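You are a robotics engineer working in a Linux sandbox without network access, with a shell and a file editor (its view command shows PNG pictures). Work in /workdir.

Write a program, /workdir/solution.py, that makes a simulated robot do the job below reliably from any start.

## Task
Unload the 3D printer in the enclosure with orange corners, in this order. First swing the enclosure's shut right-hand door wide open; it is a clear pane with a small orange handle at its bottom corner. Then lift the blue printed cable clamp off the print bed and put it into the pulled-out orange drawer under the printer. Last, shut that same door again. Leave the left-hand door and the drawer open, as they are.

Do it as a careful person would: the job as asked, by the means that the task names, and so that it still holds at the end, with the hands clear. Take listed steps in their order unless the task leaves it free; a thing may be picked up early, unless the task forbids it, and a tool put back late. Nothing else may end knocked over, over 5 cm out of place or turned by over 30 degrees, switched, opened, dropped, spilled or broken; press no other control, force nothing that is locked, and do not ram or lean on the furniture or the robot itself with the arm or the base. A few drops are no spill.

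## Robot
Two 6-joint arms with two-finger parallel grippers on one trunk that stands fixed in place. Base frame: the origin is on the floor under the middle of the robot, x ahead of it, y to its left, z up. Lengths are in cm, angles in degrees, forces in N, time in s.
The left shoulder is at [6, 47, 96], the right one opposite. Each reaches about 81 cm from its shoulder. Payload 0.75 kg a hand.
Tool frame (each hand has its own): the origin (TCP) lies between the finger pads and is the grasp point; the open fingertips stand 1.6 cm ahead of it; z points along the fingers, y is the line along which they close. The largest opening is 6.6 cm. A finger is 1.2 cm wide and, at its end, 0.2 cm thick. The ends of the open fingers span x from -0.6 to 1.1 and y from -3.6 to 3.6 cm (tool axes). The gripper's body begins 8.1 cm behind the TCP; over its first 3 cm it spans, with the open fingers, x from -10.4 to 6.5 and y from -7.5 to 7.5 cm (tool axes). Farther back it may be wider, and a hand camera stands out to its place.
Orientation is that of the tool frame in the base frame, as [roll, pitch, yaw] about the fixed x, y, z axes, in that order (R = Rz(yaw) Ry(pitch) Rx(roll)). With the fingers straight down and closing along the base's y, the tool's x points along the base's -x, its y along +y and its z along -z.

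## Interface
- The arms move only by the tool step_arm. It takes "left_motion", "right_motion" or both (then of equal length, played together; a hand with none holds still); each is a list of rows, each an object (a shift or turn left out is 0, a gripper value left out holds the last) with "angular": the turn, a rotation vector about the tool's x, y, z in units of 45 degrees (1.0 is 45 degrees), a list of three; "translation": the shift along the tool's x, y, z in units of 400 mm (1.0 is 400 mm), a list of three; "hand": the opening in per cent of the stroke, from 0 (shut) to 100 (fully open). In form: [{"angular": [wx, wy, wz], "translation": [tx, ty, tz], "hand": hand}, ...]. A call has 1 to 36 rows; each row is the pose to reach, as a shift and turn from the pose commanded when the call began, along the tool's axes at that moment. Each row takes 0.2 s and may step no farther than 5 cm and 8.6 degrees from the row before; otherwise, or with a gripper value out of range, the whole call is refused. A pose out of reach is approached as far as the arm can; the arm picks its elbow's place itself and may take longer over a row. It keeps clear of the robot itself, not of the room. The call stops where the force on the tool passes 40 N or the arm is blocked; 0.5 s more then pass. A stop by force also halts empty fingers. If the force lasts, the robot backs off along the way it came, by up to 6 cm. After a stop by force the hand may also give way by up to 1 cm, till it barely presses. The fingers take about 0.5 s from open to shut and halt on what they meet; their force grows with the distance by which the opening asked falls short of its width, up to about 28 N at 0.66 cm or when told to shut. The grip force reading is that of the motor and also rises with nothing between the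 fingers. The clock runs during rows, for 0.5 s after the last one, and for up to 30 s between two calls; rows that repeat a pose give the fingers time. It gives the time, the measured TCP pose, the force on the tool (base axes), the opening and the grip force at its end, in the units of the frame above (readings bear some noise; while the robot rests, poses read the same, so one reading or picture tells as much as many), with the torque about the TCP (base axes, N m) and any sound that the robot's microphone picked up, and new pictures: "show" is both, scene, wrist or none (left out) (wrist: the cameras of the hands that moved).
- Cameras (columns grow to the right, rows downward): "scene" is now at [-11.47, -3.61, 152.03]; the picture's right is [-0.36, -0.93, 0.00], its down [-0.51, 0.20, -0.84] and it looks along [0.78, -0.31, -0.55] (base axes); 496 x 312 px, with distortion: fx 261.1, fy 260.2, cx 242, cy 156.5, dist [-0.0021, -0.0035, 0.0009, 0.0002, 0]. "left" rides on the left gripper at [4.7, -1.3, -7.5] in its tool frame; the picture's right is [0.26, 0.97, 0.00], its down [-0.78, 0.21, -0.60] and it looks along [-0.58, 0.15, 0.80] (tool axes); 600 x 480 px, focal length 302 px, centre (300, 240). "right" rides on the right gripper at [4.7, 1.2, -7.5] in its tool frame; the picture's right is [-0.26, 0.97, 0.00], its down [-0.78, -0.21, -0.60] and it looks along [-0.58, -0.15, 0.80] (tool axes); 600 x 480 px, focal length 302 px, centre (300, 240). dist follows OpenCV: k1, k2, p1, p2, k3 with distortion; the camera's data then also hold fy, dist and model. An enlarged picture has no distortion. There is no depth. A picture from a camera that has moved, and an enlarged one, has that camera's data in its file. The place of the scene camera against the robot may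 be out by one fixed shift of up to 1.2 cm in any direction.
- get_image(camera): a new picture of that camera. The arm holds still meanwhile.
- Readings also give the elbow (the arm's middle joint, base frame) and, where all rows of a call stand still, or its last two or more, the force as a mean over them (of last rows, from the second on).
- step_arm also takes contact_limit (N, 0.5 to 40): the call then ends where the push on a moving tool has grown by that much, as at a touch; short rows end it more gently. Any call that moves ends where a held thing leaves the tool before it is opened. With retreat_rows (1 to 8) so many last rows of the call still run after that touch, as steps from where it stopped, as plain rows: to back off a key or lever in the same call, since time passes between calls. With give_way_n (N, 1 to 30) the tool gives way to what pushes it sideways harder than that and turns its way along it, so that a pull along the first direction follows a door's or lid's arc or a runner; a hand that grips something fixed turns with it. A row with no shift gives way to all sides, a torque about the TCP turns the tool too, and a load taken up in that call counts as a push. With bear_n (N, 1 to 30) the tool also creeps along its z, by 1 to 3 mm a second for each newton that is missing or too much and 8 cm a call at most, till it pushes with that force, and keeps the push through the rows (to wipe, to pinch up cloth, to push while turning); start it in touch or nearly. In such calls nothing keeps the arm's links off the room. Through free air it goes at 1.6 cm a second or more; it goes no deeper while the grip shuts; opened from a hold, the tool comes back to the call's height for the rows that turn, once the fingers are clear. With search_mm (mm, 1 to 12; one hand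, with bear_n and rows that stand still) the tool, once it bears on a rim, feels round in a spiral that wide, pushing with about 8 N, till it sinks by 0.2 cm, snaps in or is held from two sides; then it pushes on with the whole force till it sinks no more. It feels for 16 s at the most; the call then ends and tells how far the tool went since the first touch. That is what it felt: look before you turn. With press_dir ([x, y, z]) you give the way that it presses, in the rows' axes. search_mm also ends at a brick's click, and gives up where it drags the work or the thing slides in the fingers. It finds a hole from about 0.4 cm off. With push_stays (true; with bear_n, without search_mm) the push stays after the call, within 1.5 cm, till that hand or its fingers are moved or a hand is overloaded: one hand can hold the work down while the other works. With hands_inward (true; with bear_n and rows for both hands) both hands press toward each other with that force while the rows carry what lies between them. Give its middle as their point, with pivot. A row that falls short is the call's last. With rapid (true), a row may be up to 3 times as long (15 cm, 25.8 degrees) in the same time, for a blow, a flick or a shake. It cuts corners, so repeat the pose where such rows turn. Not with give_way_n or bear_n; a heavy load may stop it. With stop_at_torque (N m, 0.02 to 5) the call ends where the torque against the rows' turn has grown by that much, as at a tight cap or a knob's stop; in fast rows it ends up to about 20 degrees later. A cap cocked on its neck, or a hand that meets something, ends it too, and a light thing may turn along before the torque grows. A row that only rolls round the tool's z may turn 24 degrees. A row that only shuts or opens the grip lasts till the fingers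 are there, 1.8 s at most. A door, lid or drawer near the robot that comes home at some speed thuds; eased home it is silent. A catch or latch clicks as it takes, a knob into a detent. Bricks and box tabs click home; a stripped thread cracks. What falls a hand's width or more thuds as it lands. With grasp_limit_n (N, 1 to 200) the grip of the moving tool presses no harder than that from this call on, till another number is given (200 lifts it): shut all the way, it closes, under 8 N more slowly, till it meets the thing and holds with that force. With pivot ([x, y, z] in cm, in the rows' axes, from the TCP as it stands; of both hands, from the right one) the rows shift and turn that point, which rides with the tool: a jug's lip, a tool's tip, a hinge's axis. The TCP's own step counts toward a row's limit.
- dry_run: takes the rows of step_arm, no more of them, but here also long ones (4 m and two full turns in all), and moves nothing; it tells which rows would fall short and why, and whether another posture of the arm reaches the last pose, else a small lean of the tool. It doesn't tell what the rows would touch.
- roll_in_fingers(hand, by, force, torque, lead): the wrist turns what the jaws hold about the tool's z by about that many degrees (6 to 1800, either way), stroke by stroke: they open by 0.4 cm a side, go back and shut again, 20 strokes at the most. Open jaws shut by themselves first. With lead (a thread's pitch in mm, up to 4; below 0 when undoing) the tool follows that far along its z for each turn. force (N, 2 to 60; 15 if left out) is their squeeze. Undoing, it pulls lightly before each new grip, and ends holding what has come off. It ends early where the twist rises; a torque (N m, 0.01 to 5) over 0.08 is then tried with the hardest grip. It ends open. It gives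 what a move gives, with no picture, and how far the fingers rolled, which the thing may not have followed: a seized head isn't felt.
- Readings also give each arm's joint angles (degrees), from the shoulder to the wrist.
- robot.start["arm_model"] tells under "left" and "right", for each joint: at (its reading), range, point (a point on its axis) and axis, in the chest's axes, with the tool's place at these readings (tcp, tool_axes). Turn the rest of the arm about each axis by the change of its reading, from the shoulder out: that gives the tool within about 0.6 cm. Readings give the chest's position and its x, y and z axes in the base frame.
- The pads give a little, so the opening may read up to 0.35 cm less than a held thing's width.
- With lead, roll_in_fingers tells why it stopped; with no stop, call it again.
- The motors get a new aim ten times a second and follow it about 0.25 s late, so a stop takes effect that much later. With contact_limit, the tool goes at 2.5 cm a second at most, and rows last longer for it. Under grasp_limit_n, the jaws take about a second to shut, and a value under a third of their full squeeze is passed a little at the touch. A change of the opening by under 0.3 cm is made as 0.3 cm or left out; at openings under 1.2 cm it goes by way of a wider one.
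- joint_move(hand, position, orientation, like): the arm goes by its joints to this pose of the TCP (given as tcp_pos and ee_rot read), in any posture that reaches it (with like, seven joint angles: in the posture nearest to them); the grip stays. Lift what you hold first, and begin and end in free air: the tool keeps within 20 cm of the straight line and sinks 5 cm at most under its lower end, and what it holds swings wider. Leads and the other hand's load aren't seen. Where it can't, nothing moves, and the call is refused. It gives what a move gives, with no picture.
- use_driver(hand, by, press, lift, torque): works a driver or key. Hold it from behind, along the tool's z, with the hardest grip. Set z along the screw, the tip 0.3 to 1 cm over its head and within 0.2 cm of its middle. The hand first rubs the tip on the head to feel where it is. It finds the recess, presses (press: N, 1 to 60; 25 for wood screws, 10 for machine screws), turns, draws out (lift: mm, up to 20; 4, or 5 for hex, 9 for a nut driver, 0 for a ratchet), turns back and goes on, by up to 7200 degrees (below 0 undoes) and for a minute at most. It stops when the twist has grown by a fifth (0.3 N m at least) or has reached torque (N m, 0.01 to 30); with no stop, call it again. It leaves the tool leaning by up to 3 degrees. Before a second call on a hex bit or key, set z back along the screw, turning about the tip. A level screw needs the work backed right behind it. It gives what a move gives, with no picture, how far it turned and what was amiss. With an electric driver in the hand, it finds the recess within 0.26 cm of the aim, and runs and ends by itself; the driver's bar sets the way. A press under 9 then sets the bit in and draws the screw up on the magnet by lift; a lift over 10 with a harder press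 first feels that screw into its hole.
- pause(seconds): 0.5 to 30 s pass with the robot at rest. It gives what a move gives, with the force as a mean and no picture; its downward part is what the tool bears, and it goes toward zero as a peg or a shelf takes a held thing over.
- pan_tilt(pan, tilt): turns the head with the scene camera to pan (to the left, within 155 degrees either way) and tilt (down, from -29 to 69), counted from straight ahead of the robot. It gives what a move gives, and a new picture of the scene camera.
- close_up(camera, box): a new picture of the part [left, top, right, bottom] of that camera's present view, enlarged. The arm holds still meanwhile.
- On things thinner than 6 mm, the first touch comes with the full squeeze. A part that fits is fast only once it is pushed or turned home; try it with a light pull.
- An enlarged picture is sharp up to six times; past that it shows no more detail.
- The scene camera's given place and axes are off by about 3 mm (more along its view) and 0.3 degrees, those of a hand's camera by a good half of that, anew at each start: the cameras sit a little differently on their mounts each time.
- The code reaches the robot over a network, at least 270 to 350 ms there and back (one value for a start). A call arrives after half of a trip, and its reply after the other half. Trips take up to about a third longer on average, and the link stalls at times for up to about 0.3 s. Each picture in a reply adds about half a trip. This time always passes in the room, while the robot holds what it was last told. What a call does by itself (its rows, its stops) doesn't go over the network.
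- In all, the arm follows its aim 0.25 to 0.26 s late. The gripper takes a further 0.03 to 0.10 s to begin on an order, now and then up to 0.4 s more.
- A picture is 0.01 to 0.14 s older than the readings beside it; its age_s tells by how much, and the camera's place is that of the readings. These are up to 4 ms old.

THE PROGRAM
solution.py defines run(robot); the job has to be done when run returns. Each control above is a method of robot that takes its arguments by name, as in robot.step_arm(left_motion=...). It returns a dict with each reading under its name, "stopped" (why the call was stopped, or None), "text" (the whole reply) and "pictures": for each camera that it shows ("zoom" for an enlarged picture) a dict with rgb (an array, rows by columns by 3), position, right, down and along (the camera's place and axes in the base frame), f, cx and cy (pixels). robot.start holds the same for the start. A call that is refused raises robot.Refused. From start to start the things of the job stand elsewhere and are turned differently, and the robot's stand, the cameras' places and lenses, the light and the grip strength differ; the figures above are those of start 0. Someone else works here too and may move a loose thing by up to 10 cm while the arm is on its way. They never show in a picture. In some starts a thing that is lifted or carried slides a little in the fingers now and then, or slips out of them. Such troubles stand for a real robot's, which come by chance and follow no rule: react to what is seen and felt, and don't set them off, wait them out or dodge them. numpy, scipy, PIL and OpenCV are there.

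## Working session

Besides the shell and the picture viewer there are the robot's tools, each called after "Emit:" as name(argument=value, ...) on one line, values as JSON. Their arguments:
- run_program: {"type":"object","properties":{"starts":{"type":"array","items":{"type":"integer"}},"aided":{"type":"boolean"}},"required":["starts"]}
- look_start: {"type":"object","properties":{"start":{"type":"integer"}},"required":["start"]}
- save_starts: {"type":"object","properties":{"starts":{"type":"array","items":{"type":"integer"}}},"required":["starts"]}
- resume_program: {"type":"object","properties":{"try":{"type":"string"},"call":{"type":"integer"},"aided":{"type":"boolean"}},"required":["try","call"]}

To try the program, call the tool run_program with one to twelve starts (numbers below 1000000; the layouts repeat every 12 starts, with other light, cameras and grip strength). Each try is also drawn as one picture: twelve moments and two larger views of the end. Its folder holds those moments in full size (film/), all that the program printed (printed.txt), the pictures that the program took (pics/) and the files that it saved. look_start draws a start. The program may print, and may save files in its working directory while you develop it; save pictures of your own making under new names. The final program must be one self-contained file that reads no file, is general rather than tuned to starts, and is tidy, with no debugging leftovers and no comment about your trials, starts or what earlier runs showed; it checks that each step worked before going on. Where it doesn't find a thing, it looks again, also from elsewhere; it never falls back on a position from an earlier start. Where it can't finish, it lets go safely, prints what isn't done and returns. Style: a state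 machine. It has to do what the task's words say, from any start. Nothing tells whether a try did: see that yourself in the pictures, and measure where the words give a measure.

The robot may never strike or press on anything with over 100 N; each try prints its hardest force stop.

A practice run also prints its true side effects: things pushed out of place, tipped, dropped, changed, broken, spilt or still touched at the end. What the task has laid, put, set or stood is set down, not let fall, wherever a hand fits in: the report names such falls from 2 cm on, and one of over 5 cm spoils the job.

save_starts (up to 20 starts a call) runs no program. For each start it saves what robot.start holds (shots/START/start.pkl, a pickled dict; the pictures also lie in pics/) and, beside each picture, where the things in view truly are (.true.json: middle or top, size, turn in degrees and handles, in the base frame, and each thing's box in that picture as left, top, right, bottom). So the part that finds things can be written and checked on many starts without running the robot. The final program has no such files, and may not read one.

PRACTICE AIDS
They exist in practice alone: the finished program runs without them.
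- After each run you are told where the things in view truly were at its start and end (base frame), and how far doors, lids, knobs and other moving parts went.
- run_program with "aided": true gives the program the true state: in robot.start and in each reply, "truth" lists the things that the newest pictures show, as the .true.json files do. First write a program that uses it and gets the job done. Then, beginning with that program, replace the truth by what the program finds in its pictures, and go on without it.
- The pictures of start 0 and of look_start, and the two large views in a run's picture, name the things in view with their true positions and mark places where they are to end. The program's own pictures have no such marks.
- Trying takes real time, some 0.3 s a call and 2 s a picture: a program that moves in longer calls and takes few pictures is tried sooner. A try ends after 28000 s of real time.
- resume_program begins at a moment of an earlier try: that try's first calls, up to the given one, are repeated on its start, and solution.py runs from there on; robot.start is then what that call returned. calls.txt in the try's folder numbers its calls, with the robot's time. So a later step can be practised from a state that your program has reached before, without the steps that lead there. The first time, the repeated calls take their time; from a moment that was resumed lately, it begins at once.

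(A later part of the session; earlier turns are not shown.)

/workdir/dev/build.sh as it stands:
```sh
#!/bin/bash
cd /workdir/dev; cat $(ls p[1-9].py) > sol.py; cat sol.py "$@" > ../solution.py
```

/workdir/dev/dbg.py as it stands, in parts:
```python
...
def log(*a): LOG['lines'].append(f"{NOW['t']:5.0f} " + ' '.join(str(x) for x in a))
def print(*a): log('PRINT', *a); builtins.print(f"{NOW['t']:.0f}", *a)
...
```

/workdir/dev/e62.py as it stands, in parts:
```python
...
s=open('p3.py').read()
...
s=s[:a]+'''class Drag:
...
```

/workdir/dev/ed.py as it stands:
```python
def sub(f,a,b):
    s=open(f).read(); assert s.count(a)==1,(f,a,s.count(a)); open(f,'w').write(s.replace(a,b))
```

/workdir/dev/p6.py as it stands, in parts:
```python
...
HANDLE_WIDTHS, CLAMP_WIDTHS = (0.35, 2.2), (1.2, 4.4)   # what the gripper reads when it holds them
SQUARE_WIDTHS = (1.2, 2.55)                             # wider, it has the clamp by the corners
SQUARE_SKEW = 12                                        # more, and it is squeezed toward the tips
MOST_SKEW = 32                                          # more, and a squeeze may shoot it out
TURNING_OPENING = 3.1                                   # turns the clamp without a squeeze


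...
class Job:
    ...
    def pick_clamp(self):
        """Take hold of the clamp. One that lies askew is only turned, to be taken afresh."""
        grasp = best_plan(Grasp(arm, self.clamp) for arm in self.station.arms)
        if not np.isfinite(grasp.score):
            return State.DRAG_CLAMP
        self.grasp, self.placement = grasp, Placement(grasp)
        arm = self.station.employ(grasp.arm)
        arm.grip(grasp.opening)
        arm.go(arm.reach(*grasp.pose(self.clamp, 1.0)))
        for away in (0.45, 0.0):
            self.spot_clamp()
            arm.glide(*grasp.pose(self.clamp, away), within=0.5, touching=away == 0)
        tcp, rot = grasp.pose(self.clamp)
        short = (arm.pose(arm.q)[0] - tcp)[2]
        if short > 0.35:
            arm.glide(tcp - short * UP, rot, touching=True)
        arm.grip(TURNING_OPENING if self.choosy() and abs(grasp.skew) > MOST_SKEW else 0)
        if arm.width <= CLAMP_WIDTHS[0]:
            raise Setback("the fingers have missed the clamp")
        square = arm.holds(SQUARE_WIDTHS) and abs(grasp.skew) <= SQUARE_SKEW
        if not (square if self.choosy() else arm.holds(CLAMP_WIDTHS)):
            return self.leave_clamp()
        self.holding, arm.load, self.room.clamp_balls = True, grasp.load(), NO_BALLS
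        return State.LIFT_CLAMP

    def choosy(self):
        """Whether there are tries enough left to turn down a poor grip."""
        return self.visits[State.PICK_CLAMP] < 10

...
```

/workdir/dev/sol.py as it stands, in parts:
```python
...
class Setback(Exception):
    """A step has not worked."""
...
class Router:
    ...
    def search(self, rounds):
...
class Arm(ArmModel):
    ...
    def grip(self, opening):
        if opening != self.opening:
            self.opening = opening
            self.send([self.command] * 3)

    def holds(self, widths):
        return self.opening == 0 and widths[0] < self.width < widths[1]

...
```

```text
truly, at the start (base frame, cm): orange enclosure right door middle [44.4, 16.1, 114.6], turned to 0.0 degrees (shut 0.0, open 130.0); blue cable clamp middle [61.5, 33.4, 100.5], turned -154.0 degrees; orange tool drawer middle [40.3, 17.6, 84.0], slid to 13.0 (shut 0.0, open 16.0); orange enclosure left door middle [34.1, 52.4, 114.6], turned to 105.0 degrees (shut 0.0, open 130.0); black enclosure left door middle [39.3, -26.1, 123.0], turned to 99.0 degrees (shut 0.0, open 130.0); black enclosure right door middle [49.0, -62.0, 123.0], turned to 0.0 degrees (shut 0.0, open 130.0); black enclosure printer dial middle [51.9, -44.8, 101.4], turned to -50.0 degrees (shut -50.0, open 50.0); black enclosure printer stop key middle [51.3, -57.0, 100.3], slid to -0.0 (shut 0.0, open 0.2); black enclosure printer start key middle [52.8, -57.0, 101.9], slid to -0.0 (shut 0.0, open 0.2); orange enclosure printer dial middle [47.7, 33.4, 96.9], turned to -50.0 degrees (shut -50.0, open 50.0); orange enclosure printer start key middle [48.6, 21.2, 97.4], slid to -0.0 (shut 0.0, open 0.2); orange enclosure printer stop key middle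 [47.1, 21.2, 95.8], slid to -0.0 (shut 0.0, open 0.2); black enclosure power button middle [48.6, -25.0, 102.6], slid to -0.0 (shut 0.0, open 0.3); orange enclosure power button middle [44.0, 52.7, 97.9], slid to -0.0 (shut 0.0, open 0.3); hex key middle [36.0, 17.8, 83.3], turned -86.0 degrees; stubby screwdriver middle [42.5, 17.8, 84.7], turned -95.0 degrees
truly, at the end (base frame, cm): orange enclosure right door middle [44.4, 16.1, 114.6], turned to -0.0 degrees (shut 0.0, open 130.0); blue cable clamp middle [38.4, 16.3, 84.3], turned -156.0 degrees; orange tool drawer middle [40.3, 17.6, 84.0], slid to 13.0 (shut 0.0, open 16.0); orange enclosure left door middle [34.1, 52.4, 114.6], turned to 105.0 degrees (shut 0.0, open 130.0); orange enclosure power button middle [44.0, 52.7, 97.9], slid to -0.0 (shut 0.0, open 0.3); black enclosure left door middle [39.3, -26.1, 123.0], turned to 99.0 degrees (shut 0.0, open 130.0); black enclosure printer dial middle [51.9, -44.8, 101.4], turned to -50.0 degrees (shut -50.0, open 50.0); black enclosure right door middle [49.0, -62.0, 123.0], turned to 0.0 degrees (shut 0.0, open 130.0); black enclosure printer stop key middle [51.3, -57.0, 100.3], slid to -0.0 (shut 0.0, open 0.2); orange enclosure printer dial middle [47.7, 33.4, 96.9], turned to -50.0 degrees (shut -50.0, open 50.0); black enclosure printer start key middle [52.8, -57.0, 101.9], slid to -0.0 (shut 0.0, open 0.2); black enclosure power button middle [48.6, -25.0, 102.6], slid to -0.0 (shut 0.0, open 0.3); hex key middle [36.1, 17.8, 83.3], turned -85.0 degrees
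truly, parts that move: orange enclosure right door turns from 0 (shut) to 130 (open) degrees: 0 at the start, 0 to 129.8 on the way, -0 at the end; orange tool drawer slides from 0 (shut) to 160 (open) mm: 130 at the start, 130 to 130 on the way, 130 at the end; orange enclosure left door turns from 0 (shut) to 130 (open) degrees: 105 at the start, 105 to 105 on the way, 105 at the end; black enclosure left door turns from 0 (shut) to 130 (open) degrees: 99 at the start, 99 to 99 on the way, 99 at the end; black enclosure right door turns from 0 (shut) to 130 (open) degrees: 0 at the start, 0 to 0 on the way, 0 at the end; black enclosure printer dial turns from -50 (shut) to 50 (open) degrees: -50 at the start, -50 to -50 on the way, -50 at the end; black enclosure printer stop key slides from 0 (shut) to 2 (open) mm: -0 at the start, -0 to -0 on the way, -0 at the end; black enclosure printer start key slides from 0 (shut) to 2 (open) mm: -0 at the start, -0 to -0 on the way, -0 at the end
271 Done: the clamp is in the drawer and the door is shut.

start 341: the program ran to its end; ended at 345 s after 124 calls; force stops 0; side effects: none; picture: runs/059_start341/film.png
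truly, at the start (base frame, cm): orange enclosure right door middle [49.4, -8.9, 114.6], turned to 0.0 degrees (shut 0.0, open 130.0); blue cable clamp middle [55.9, 6.4, 100.5], turned -127.0 degrees; orange tool drawer middle [45.3, -7.4, 84.0], slid to 13.0 (shut 0.0, open 16.0); orange enclosure left door middle [39.1, 27.4, 114.6], turned to 105.0 degrees (shut 0.0, open 130.0); orange enclosure power button middle [49.0, 27.7, 97.9], slid to -0.0 (shut 0.0, open 0.3); hex key middle [41.0, -7.2, 83.3], turned -86.0 degrees; black enclosure left door middle [44.3, -51.1, 123.0], turned to 99.0 degrees (shut 0.0, open 130.0); stubby screwdriver middle [47.5, -7.2, 84.7], turned -95.0 degrees; orange enclosure printer dial middle [52.7, 8.4, 96.9], turned to -50.0 degrees (shut -50.0, open 50.0); black enclosure power button middle [53.6, -50.0, 102.6], slid to -0.0 (shut 0.0, open 0.3); textured steel sheet middle [65.2, -0.1, 99.5], turned -90.0 degrees; orange enclosure print bed middle [66.0, -0.1, 98.9], slid to -15.0 (shut -15.0, open 5.0); pink nozzle label middle [56.4, -47.4, 136.6], turned -90.0 degrees
truly, at the end (base frame, cm): orange enclosure right door middle [49.4, -8.9, 114.6], turned to 0.0 degrees (shut 0.0, open 130.0); blue cable clamp middle [43.2, -3.8, 84.0], turned -25.0 degrees; orange tool drawer middle [45.3, -7.4, 84.0], slid to 13.0 (shut 0.0, open 16.0); black enclosure left door middle [44.3, -51.1, 123.0], turned to 99.0 degrees (shut 0.0, open 130.0); orange enclosure left door middle [39.1, 27.4, 114.6], turned to 105.0 degrees (shut 0.0, open 130.0); black enclosure power button middle [53.6, -50.0, 102.6], slid to -0.0 (shut 0.0, open 0.3); orange enclosure power button middle [49.0, 27.7, 97.9], slid to -0.0 (shut 0.0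, open 0.3); pink nozzle label middle [56.4, -47.4, 136.6], turned -90.0 degrees; black enclosure printer dial middle [56.8, -69.8, 101.4], turned to -50.0 degrees (shut -50.0, open 50.0)
truly, parts that move: orange enclosure right door turns from 0 (shut) to 130 (open) degrees: 0 at the start, 0 to 127.3 on the way, 0 at the end; orange tool drawer slides from 0 (shut) to 160 (open) mm: 130 at the start, 130 to 130 on the way, 130 at the end; orange enclosure left door turns from 0 (shut) to 130 (open) degrees: 105 at the start, 105 to 105 on the way, 105 at the end; orange enclosure power button slides from 0 (shut) to 3 (open) mm: -0 at the start, -0 to -0 on the way, -0 at the end; black enclosure left door turns from 0 (shut) to 130 (open) degrees: 99 at the start, 99 to 99 on the way, 99 at the end; orange enclosure printer dial turns from -50 (shut) to 50 (open) degrees: -50 at the start, -50 to -50 on the way, -50 at the end; black enclosure power button slides from 0 (shut) to 3 (open) mm: -0 at the start, -0 to -0 on the way, -0 at the end; orange enclosure print bed slides from -150 (shut) to 50 (open) mm: -150 at the start, -150 to -150 on the way, -150 at the end
164 Setback in PICK_CLAMP: the clamp is no longer where it was
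344 Done: the clamp is in the drawer and the door is shut.
```

```bash
cd /workdir; for s in 331 338; do echo "--- $s"; grep -E '== |grasp|drag|seat|sticks|PRINT|  clamp |grip 0 |grip 3.1' runs/059_start$s/log.txt | awk '$1>100 && $1<400' | grep -vE 'score -inf' | cut -c1-150; done
```

```text
--- 331
  135 == FIND_CLAMP 
  135   clamp [ 10.67  21.35   6.5  120.  ] -> [ 10.88  21.33   6.5  115.51] overlap 0.86 -> 0.92 
  135 == PICK_CLAMP 
  135   grasp left score 0.1 skew 44 dip 40
  162   clamp [ 10.88  21.33   6.5  115.51] -> [ 11.06  21.6    6.86 115.17] overlap 0.64 -> 0.89 
  164   clamp [ 11.06  21.6    6.86 115.17] -> [ 11.24  21.62   6.76 115.46] overlap 0.89 -> 0.91 
  169   grip 3.1 -> 3.1 
  174 == FIND_CLAMP 
  189   clamp [ 12.42  21.03   6.5  140.  ] -> [ 12.75  20.91   6.5  144.03] overlap 0.83 -> 0.91 
  189 == PICK_CLAMP 
  189   grasp left score 0.8 skew 32 dip 52
  215   clamp [ 12.75  20.91   6.5  144.03] -> [ 12.96  21.08   6.65 143.67] overlap 0.73 -> 0.87 
  218   clamp [ 12.96  21.08   6.65 143.67] -> [ 12.89  21.14   6.79 143.22] overlap 0.79 -> 0.79 
  222   grip 0 -> 0.0 
  222 PRINT Setback in PICK_CLAMP: the fingers have missed the clamp
  222 == RECOVER 
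  246 == FIND_CLAMP 
  246   clamp [15.55 22.68  6.5  30.  ] -> [15.9  22.78  6.5  34.41] overlap 0.78 -> 0.88 
  246 == PICK_CLAMP 
  246   grasp left score 0.6 skew -28 dip 40
  267   clamp [15.9  22.78  6.5  34.41] -> [16.15 23.13  6.57 34.07] overlap 0.64 -> 0.75 
  272   clamp [16.15 23.13  6.57 34.07] -> [16.22 23.18  6.59 33.93] overlap 0.77 -> 0.77 
  276   grip 0 -> 2.33 
  281 == FIND_CLAMP 
  305   clamp [15.08 21.89  6.5  10.  ] -> [15.77 21.91  6.5   7.42] overlap 0.66 -> 0.81 
  305 == PICK_CLAMP 
  305   grasp left score 1.4 skew 0 dip 40
  327   clamp [15.77 21.91  6.5   7.42] -> [15.99 22.25  6.63  5.68] overlap 0.54 -> 0.67 
  330   clamp [15.99 22.25  6.63  5.68] -> [15.9  22.15  6.72  5.38] overlap 0.67 -> 0.67 
  335   grip 0 -> 2.39 
  335 == LIFT_CLAMP 
  335   sticks False 0.59 0.70 0.67 0.56 0.48 57
  338   seat 58 59 iou 0.93 area 5035 5046 
  338 == STOW_CLAMP 
  357 == FIND_CLAMP 
  377   clamp [ -6.56  12.2   -9.9  110.  ] -> [ -6.72  12.26  -9.9  106.65] overlap 0.72 -> 0.73 
  377 == SWING_BACK 
--- 338
  106 == FIND_CLAMP 
  106   clamp [  8.25  28.22   6.5  160.  ] -> [  8.57  28.15   6.5  161.44] overlap 0.83 -> 0.90 
  106 == PICK_CLAMP 
  106   grasp left score 0.8 skew 16 dip 34
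  106   grasp right score -0.4 skew 44 dip 20
  127   clamp [  8.57  28.15   6.5  161.44] -> [  8.61  27.73   6.84 161.17] overlap 0.61 -> 0.78 
  130   clamp [  8.61  27.73   6.84 161.17] -> [  8.66  27.71   6.94 161.33] overlap 0.77 -> 0.79 
  134   grip 0 -> 2.42 
  138 == FIND_CLAMP 
  148   clamp [  8.11  28.47   6.5  170.  ] -> [  8.51  28.43   6.5  172.81] overlap 0.78 -> 0.89 
  148 == PICK_CLAMP 
  148   grasp left score 1.2 skew 4 dip 36
  148   grasp right score -0.0 skew 32 dip 20
  166   clamp [  8.51  28.43   6.5  172.81] -> [  8.7   28.02   6.81 172.54] overlap 0.53 -> 0.74 
  168   clamp [  8.7   28.02   6.81 172.54] -> [  8.48  27.96   6.97 173.07] overlap 0.74 -> 0.74 
  172   grip 0 -> 2.42 
  172 == LIFT_CLAMP 
  172   sticks False 0.65 0.74 0.70 0.62 0.55 35
  175 PRINT Setback in LIFT_CLAMP: the left arm stopped in row 5 (left hand): the held thing left the tool; the commanded pose is now the measured one
  175 == RECOVER 
  190 == FIND_CLAMP 
  190   clamp [ 7.65 28.93  6.5   0.  ] -> [ 8.11 28.94  6.5  -3.32] overlap 0.78 -> 0.90 
  190 == PICK_CLAMP 
  190   grasp left score 1.2 skew 0 dip 34
  190   grasp right score 0.1 skew 28 dip 20
  209   clamp [ 8.11 28.94  6.5  -3.32] -> [ 8.31 28.59  6.86 -3.16] overlap 0.53 -> 0.74 
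  211   clamp [ 8.31 28.59  6.86 -3.16] -> [ 8.21 28.56  6.93 -2.43] overlap 0.74 -> 0.74 
  215   grip 0 -> 2.38 
  215 == LIFT_CLAMP 
  215   sticks False 0.68 0.77 0.72 0.62 0.56 49
  218   seat 50 51 iou 0.93 area 5083 5004 
  218 == STOW_CLAMP 
  236 == FIND_CLAMP 
  248   clamp [ -6.19  12.02  -9.9  120.  ] -> [ -6.36  12.07  -9.9  116.1 ] overlap 0.75 -> 0.75 
  248 == SWING_BACK 
  280 == PRESS_HOME 
  320 PRINT Done: the clamp is in the drawer and the door is shut.
```

View /workdir/runs/059_start331/film.png

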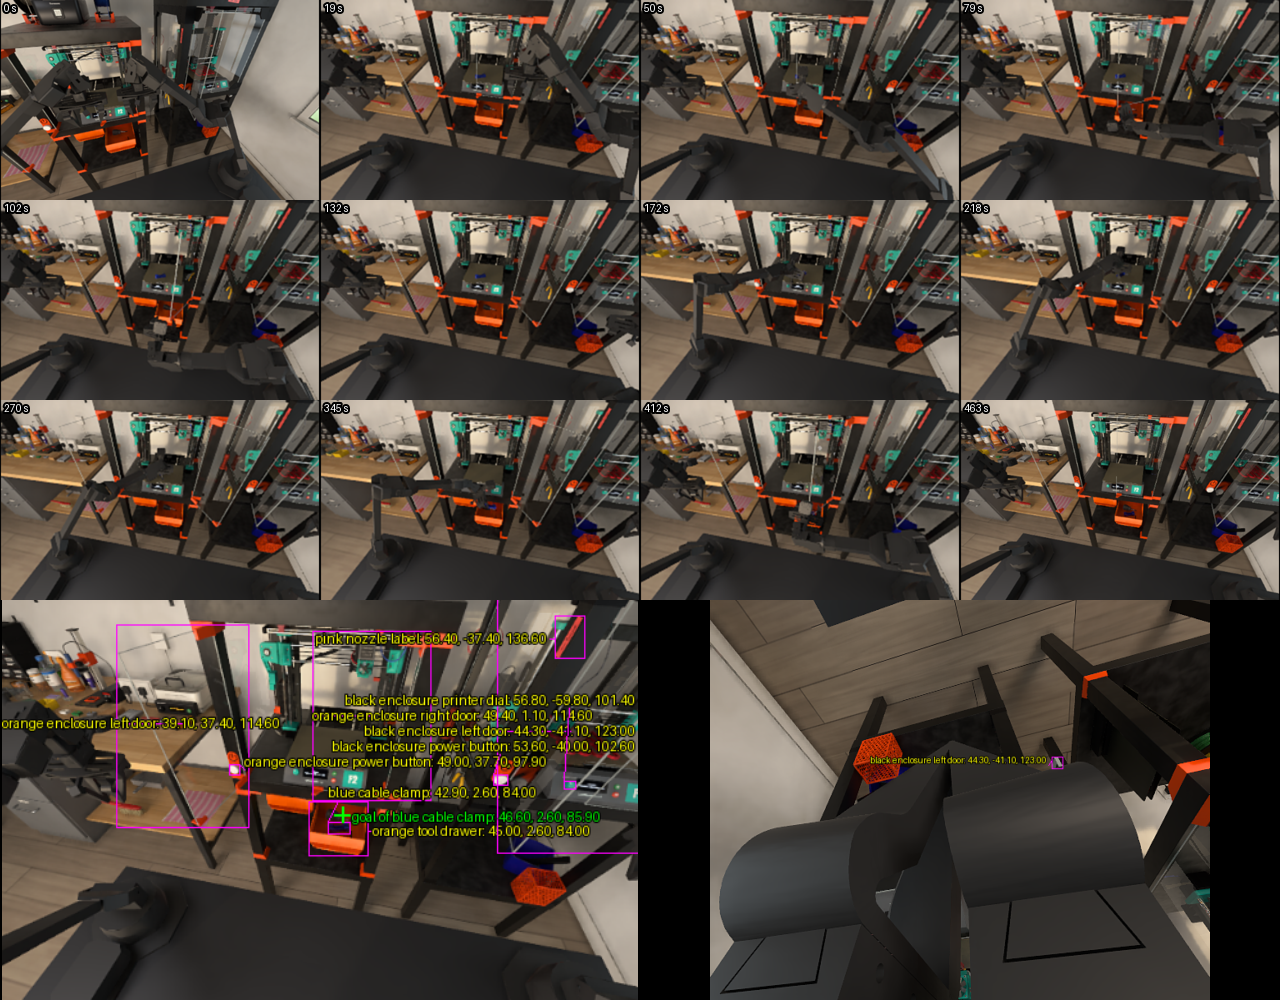

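```bash
cd /workdir; cat > dev/c15.py <<'E'
import glob,re,collections,numpy as np
rows=[]
num=lambda s: np.array([float(x) for x in s.split()])
for f in sorted(glob.glob('/workdir/runs/0[2-9]*/log.txt')):
    best=None; head=None; cur=None; first=False
    for l in open(f):
        if '== FIND_CLAMP' in l: first=True
        m=re.search(r'  clamp \[.*?\] -> \[(.*?)\]',l)
        if m and first:
            p=num(m[1]); first=False
            if cur and p[2]>0: cur['after']=p; rows.append(cur)
            cur=None; head=p
        if '== PICK_CLAMP' in l: best=None; state='pick'
        elif '== ' in l and 'FIND' not in l and 'RECOVER' not in l: state='x'; cur=None if 'LIFT' in l or 'STOW' in l else cur
        m=re.search(r'grasp (\w+) score (\S+) skew (\S+) dip (\d+)',l)
        if m and (best is None or float(m[2])>best[0]): best=(float(m[2]),m[1],int(m[3]),int(m[4]))
        m=re.search(r'grip (0|3\.1) -> (\S+)',l)
        if m and best and state=='pick' and head is not None: cur=dict(run=f.split('/')[-2],skew=best[2],dip=best[3],op=m[1],w=m[2],before=head); best=None
for r in sorted(rows,key=lambda r:(r['op'],abs(r['skew']))):
    d=r['after']-r['before']; print(r['run'],'op',r['op'],'skew',r['skew'],'dip',r['dip'],'w',r['w'],'dx %.1f dy %.1f turn %.0f'%(d[0],d[1],(d[3]+90)%180-90))
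E
python dev/c15.py
```

```text
056_start320 op 0 skew 16 dip 42 w 1.8 dx 0.3 dy -0.7 turn 14
059_start338 op 0 skew 16 dip 34 w 2.42 dx -0.1 dy 0.3 turn 11
059_start340 op 0 skew 16 dip 66 w 2.38 dx 0.9 dy 0.1 turn 14
059_start341 op 0 skew 16 dip 36 w 2.42 dx -0.0 dy 0.3 turn 13
044_start293 op 0 skew 20 dip 30 w 2.42 dx -0.0 dy 0.5 turn 13
044_start302 op 0 skew 20 dip 28 w 2.41 dx 0.5 dy 0.5 turn 14
044_start305 op 0 skew 20 dip 24 w 2.41 dx 0.7 dy 0.6 turn 18
056_start320 op 0 skew 20 dip 40 w 1.5 dx 0.1 dy 0.2 turn 6
044_start295 op 0 skew 24 dip 56 w 2.5 dx 1.7 dy 0.9 turn 34
056_start329 op 0 skew 24 dip 22 w 2.39 dx 0.1 dy 0.4 turn 18
044_start303 op 0 skew -28 dip 50 w 2.44 dx 2.2 dy -0.7 turn -39
045_start308 op 0 skew 28 dip 40 w 2.4 dx 0.4 dy 0.6 turn 28
045_start315 op 0 skew -28 dip 52 w 2.38 dx 2.2 dy -0.5 turn -35
056_start319 op 0 skew 28 dip 52 w 2.41 dx 0.7 dy -0.0 turn 28
059_start331 op 0 skew -28 dip 40 w 2.33 dx -0.1 dy -0.9 turn -27
059_start341 op 0 skew 28 dip 44 w 2.42 dx 0.4 dy -0.0 turn 25
044_start211 op 0 skew 32 dip 48 w 2.4 dx 1.4 dy -0.2 turn 34
044_start293 op 0 skew 32 dip 32 w 2.62 dx 1.1 dy 0.6 turn 18
045_start317 op 0 skew 32 dip 32 w 2.46 dx 1.2 dy 0.6 turn 25
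059_start331 op 0 skew 32 dip 52 w 0.0 dx 3.2 dy 1.9 turn 70
036_start293 op 3.1 skew 36 dip 32 w 3.11 dx 0.0 dy 1.2 turn 37
044_start305 op 3.1 skew 40 dip 28 w 3.09 dx 1.1 dy 0.7 turn 21
043_start300 op 3.1 skew 44 dip 28 w 3.1 dx 1.7 dy 1.2 turn 30
044_start295 op 3.1 skew 44 dip 48 w 3.14 dx 1.6 dy -0.0 turn 28
059_start331 op 3.1 skew 44 dip 40 w 3.1 dx 1.9 dy -0.4 turn 29
034_start272 op 3.1 skew 48 dip 40 w 3.1 dx 0.7 dy 1.0 turn 48
035_start284 op 3.1 skew 48 dip 40 w 3.16 dx 0.0 dy 0.8 turn 33
036_start293 op 3.1 skew 48 dip 30 w 3.11 dx 1.5 dy 0.6 turn 24
043_start295 op 3.1 skew 48 dip 50 w 3.1 dx 1.6 dy -0.0 turn 25
043_start296 op 3.1 skew 48 dip 40 w 3.08 dx 1.6 dy 0.8 turn 32
045_start307 op 3.1 skew 48 dip 50 w 3.04 dx 3.2 dy 0.6 turn 45
045_start308 op 3.1 skew 48 dip 40 w 3.08 dx 1.2 dy 0.5 turn 25
056_start320 op 3.1 skew 48 dip 40 w 3.05 dx 1.5 dy -0.2 turn 30
059_start332 op 3.1 skew 48 dip 40 w 3.1 dx 2.6 dy 1.1 turn 46
```

```bash
cd /workdir/dev; mkdir -p bak3; cp p[1-6].py bak3/; cat > e71.py <<'E'
from ed import sub
sub('p6.py','''SQUARE_SKEW = 12                                        # more, and it is squeezed toward the tips
MOST_SKEW = 32                                          # more, and a squeeze may shoot it out
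TURNING_OPENING = 3.1                                   # turns the clamp without a squeeze
''','''SQUARE_SKEW = 12                                        # more, and a squeeze may shoot it out
TURNING_OPENINGS = (24, 40), (2.6, 3.1)                 # skews, and openings that only turn it
''')
sub('p6.py','''        arm.grip(TURNING_OPENING if self.choosy() and abs(grasp.skew) > MOST_SKEW else 0)
        if arm.width <= CLAMP_WIDTHS[0]:
            raise Setback("the fingers have missed the clamp")
        square = arm.holds(SQUARE_WIDTHS) and abs(grasp.skew) <= SQUARE_SKEW
        if not (square if self.choosy() else arm.holds(CLAMP_WIDTHS)):
''','''        askew = self.choosy() and abs(grasp.skew) > SQUARE_SKEW
        arm.grip(float(np.interp(abs(grasp.skew), *TURNING_OPENINGS)) if askew else 0)
        if arm.width <= CLAMP_WIDTHS[0]:
            raise Setback("the fingers have missed the clamp")
        if not arm.holds(SQUARE_WIDTHS if self.choosy() else CLAMP_WIDTHS):
''')
E
python e71.py; ./build.sh dbg.py; sed -i 's/grip (0|3\\.1) -> /grip (0|2\\.[6-9]|3\\.[01]) -> /' c15.py; grep -n 'grip (' c15.py
```

```text
17:        m=re.search(r'grip (0|2\.[6-9]|3\.[01]) -> (\S+)',l)
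```

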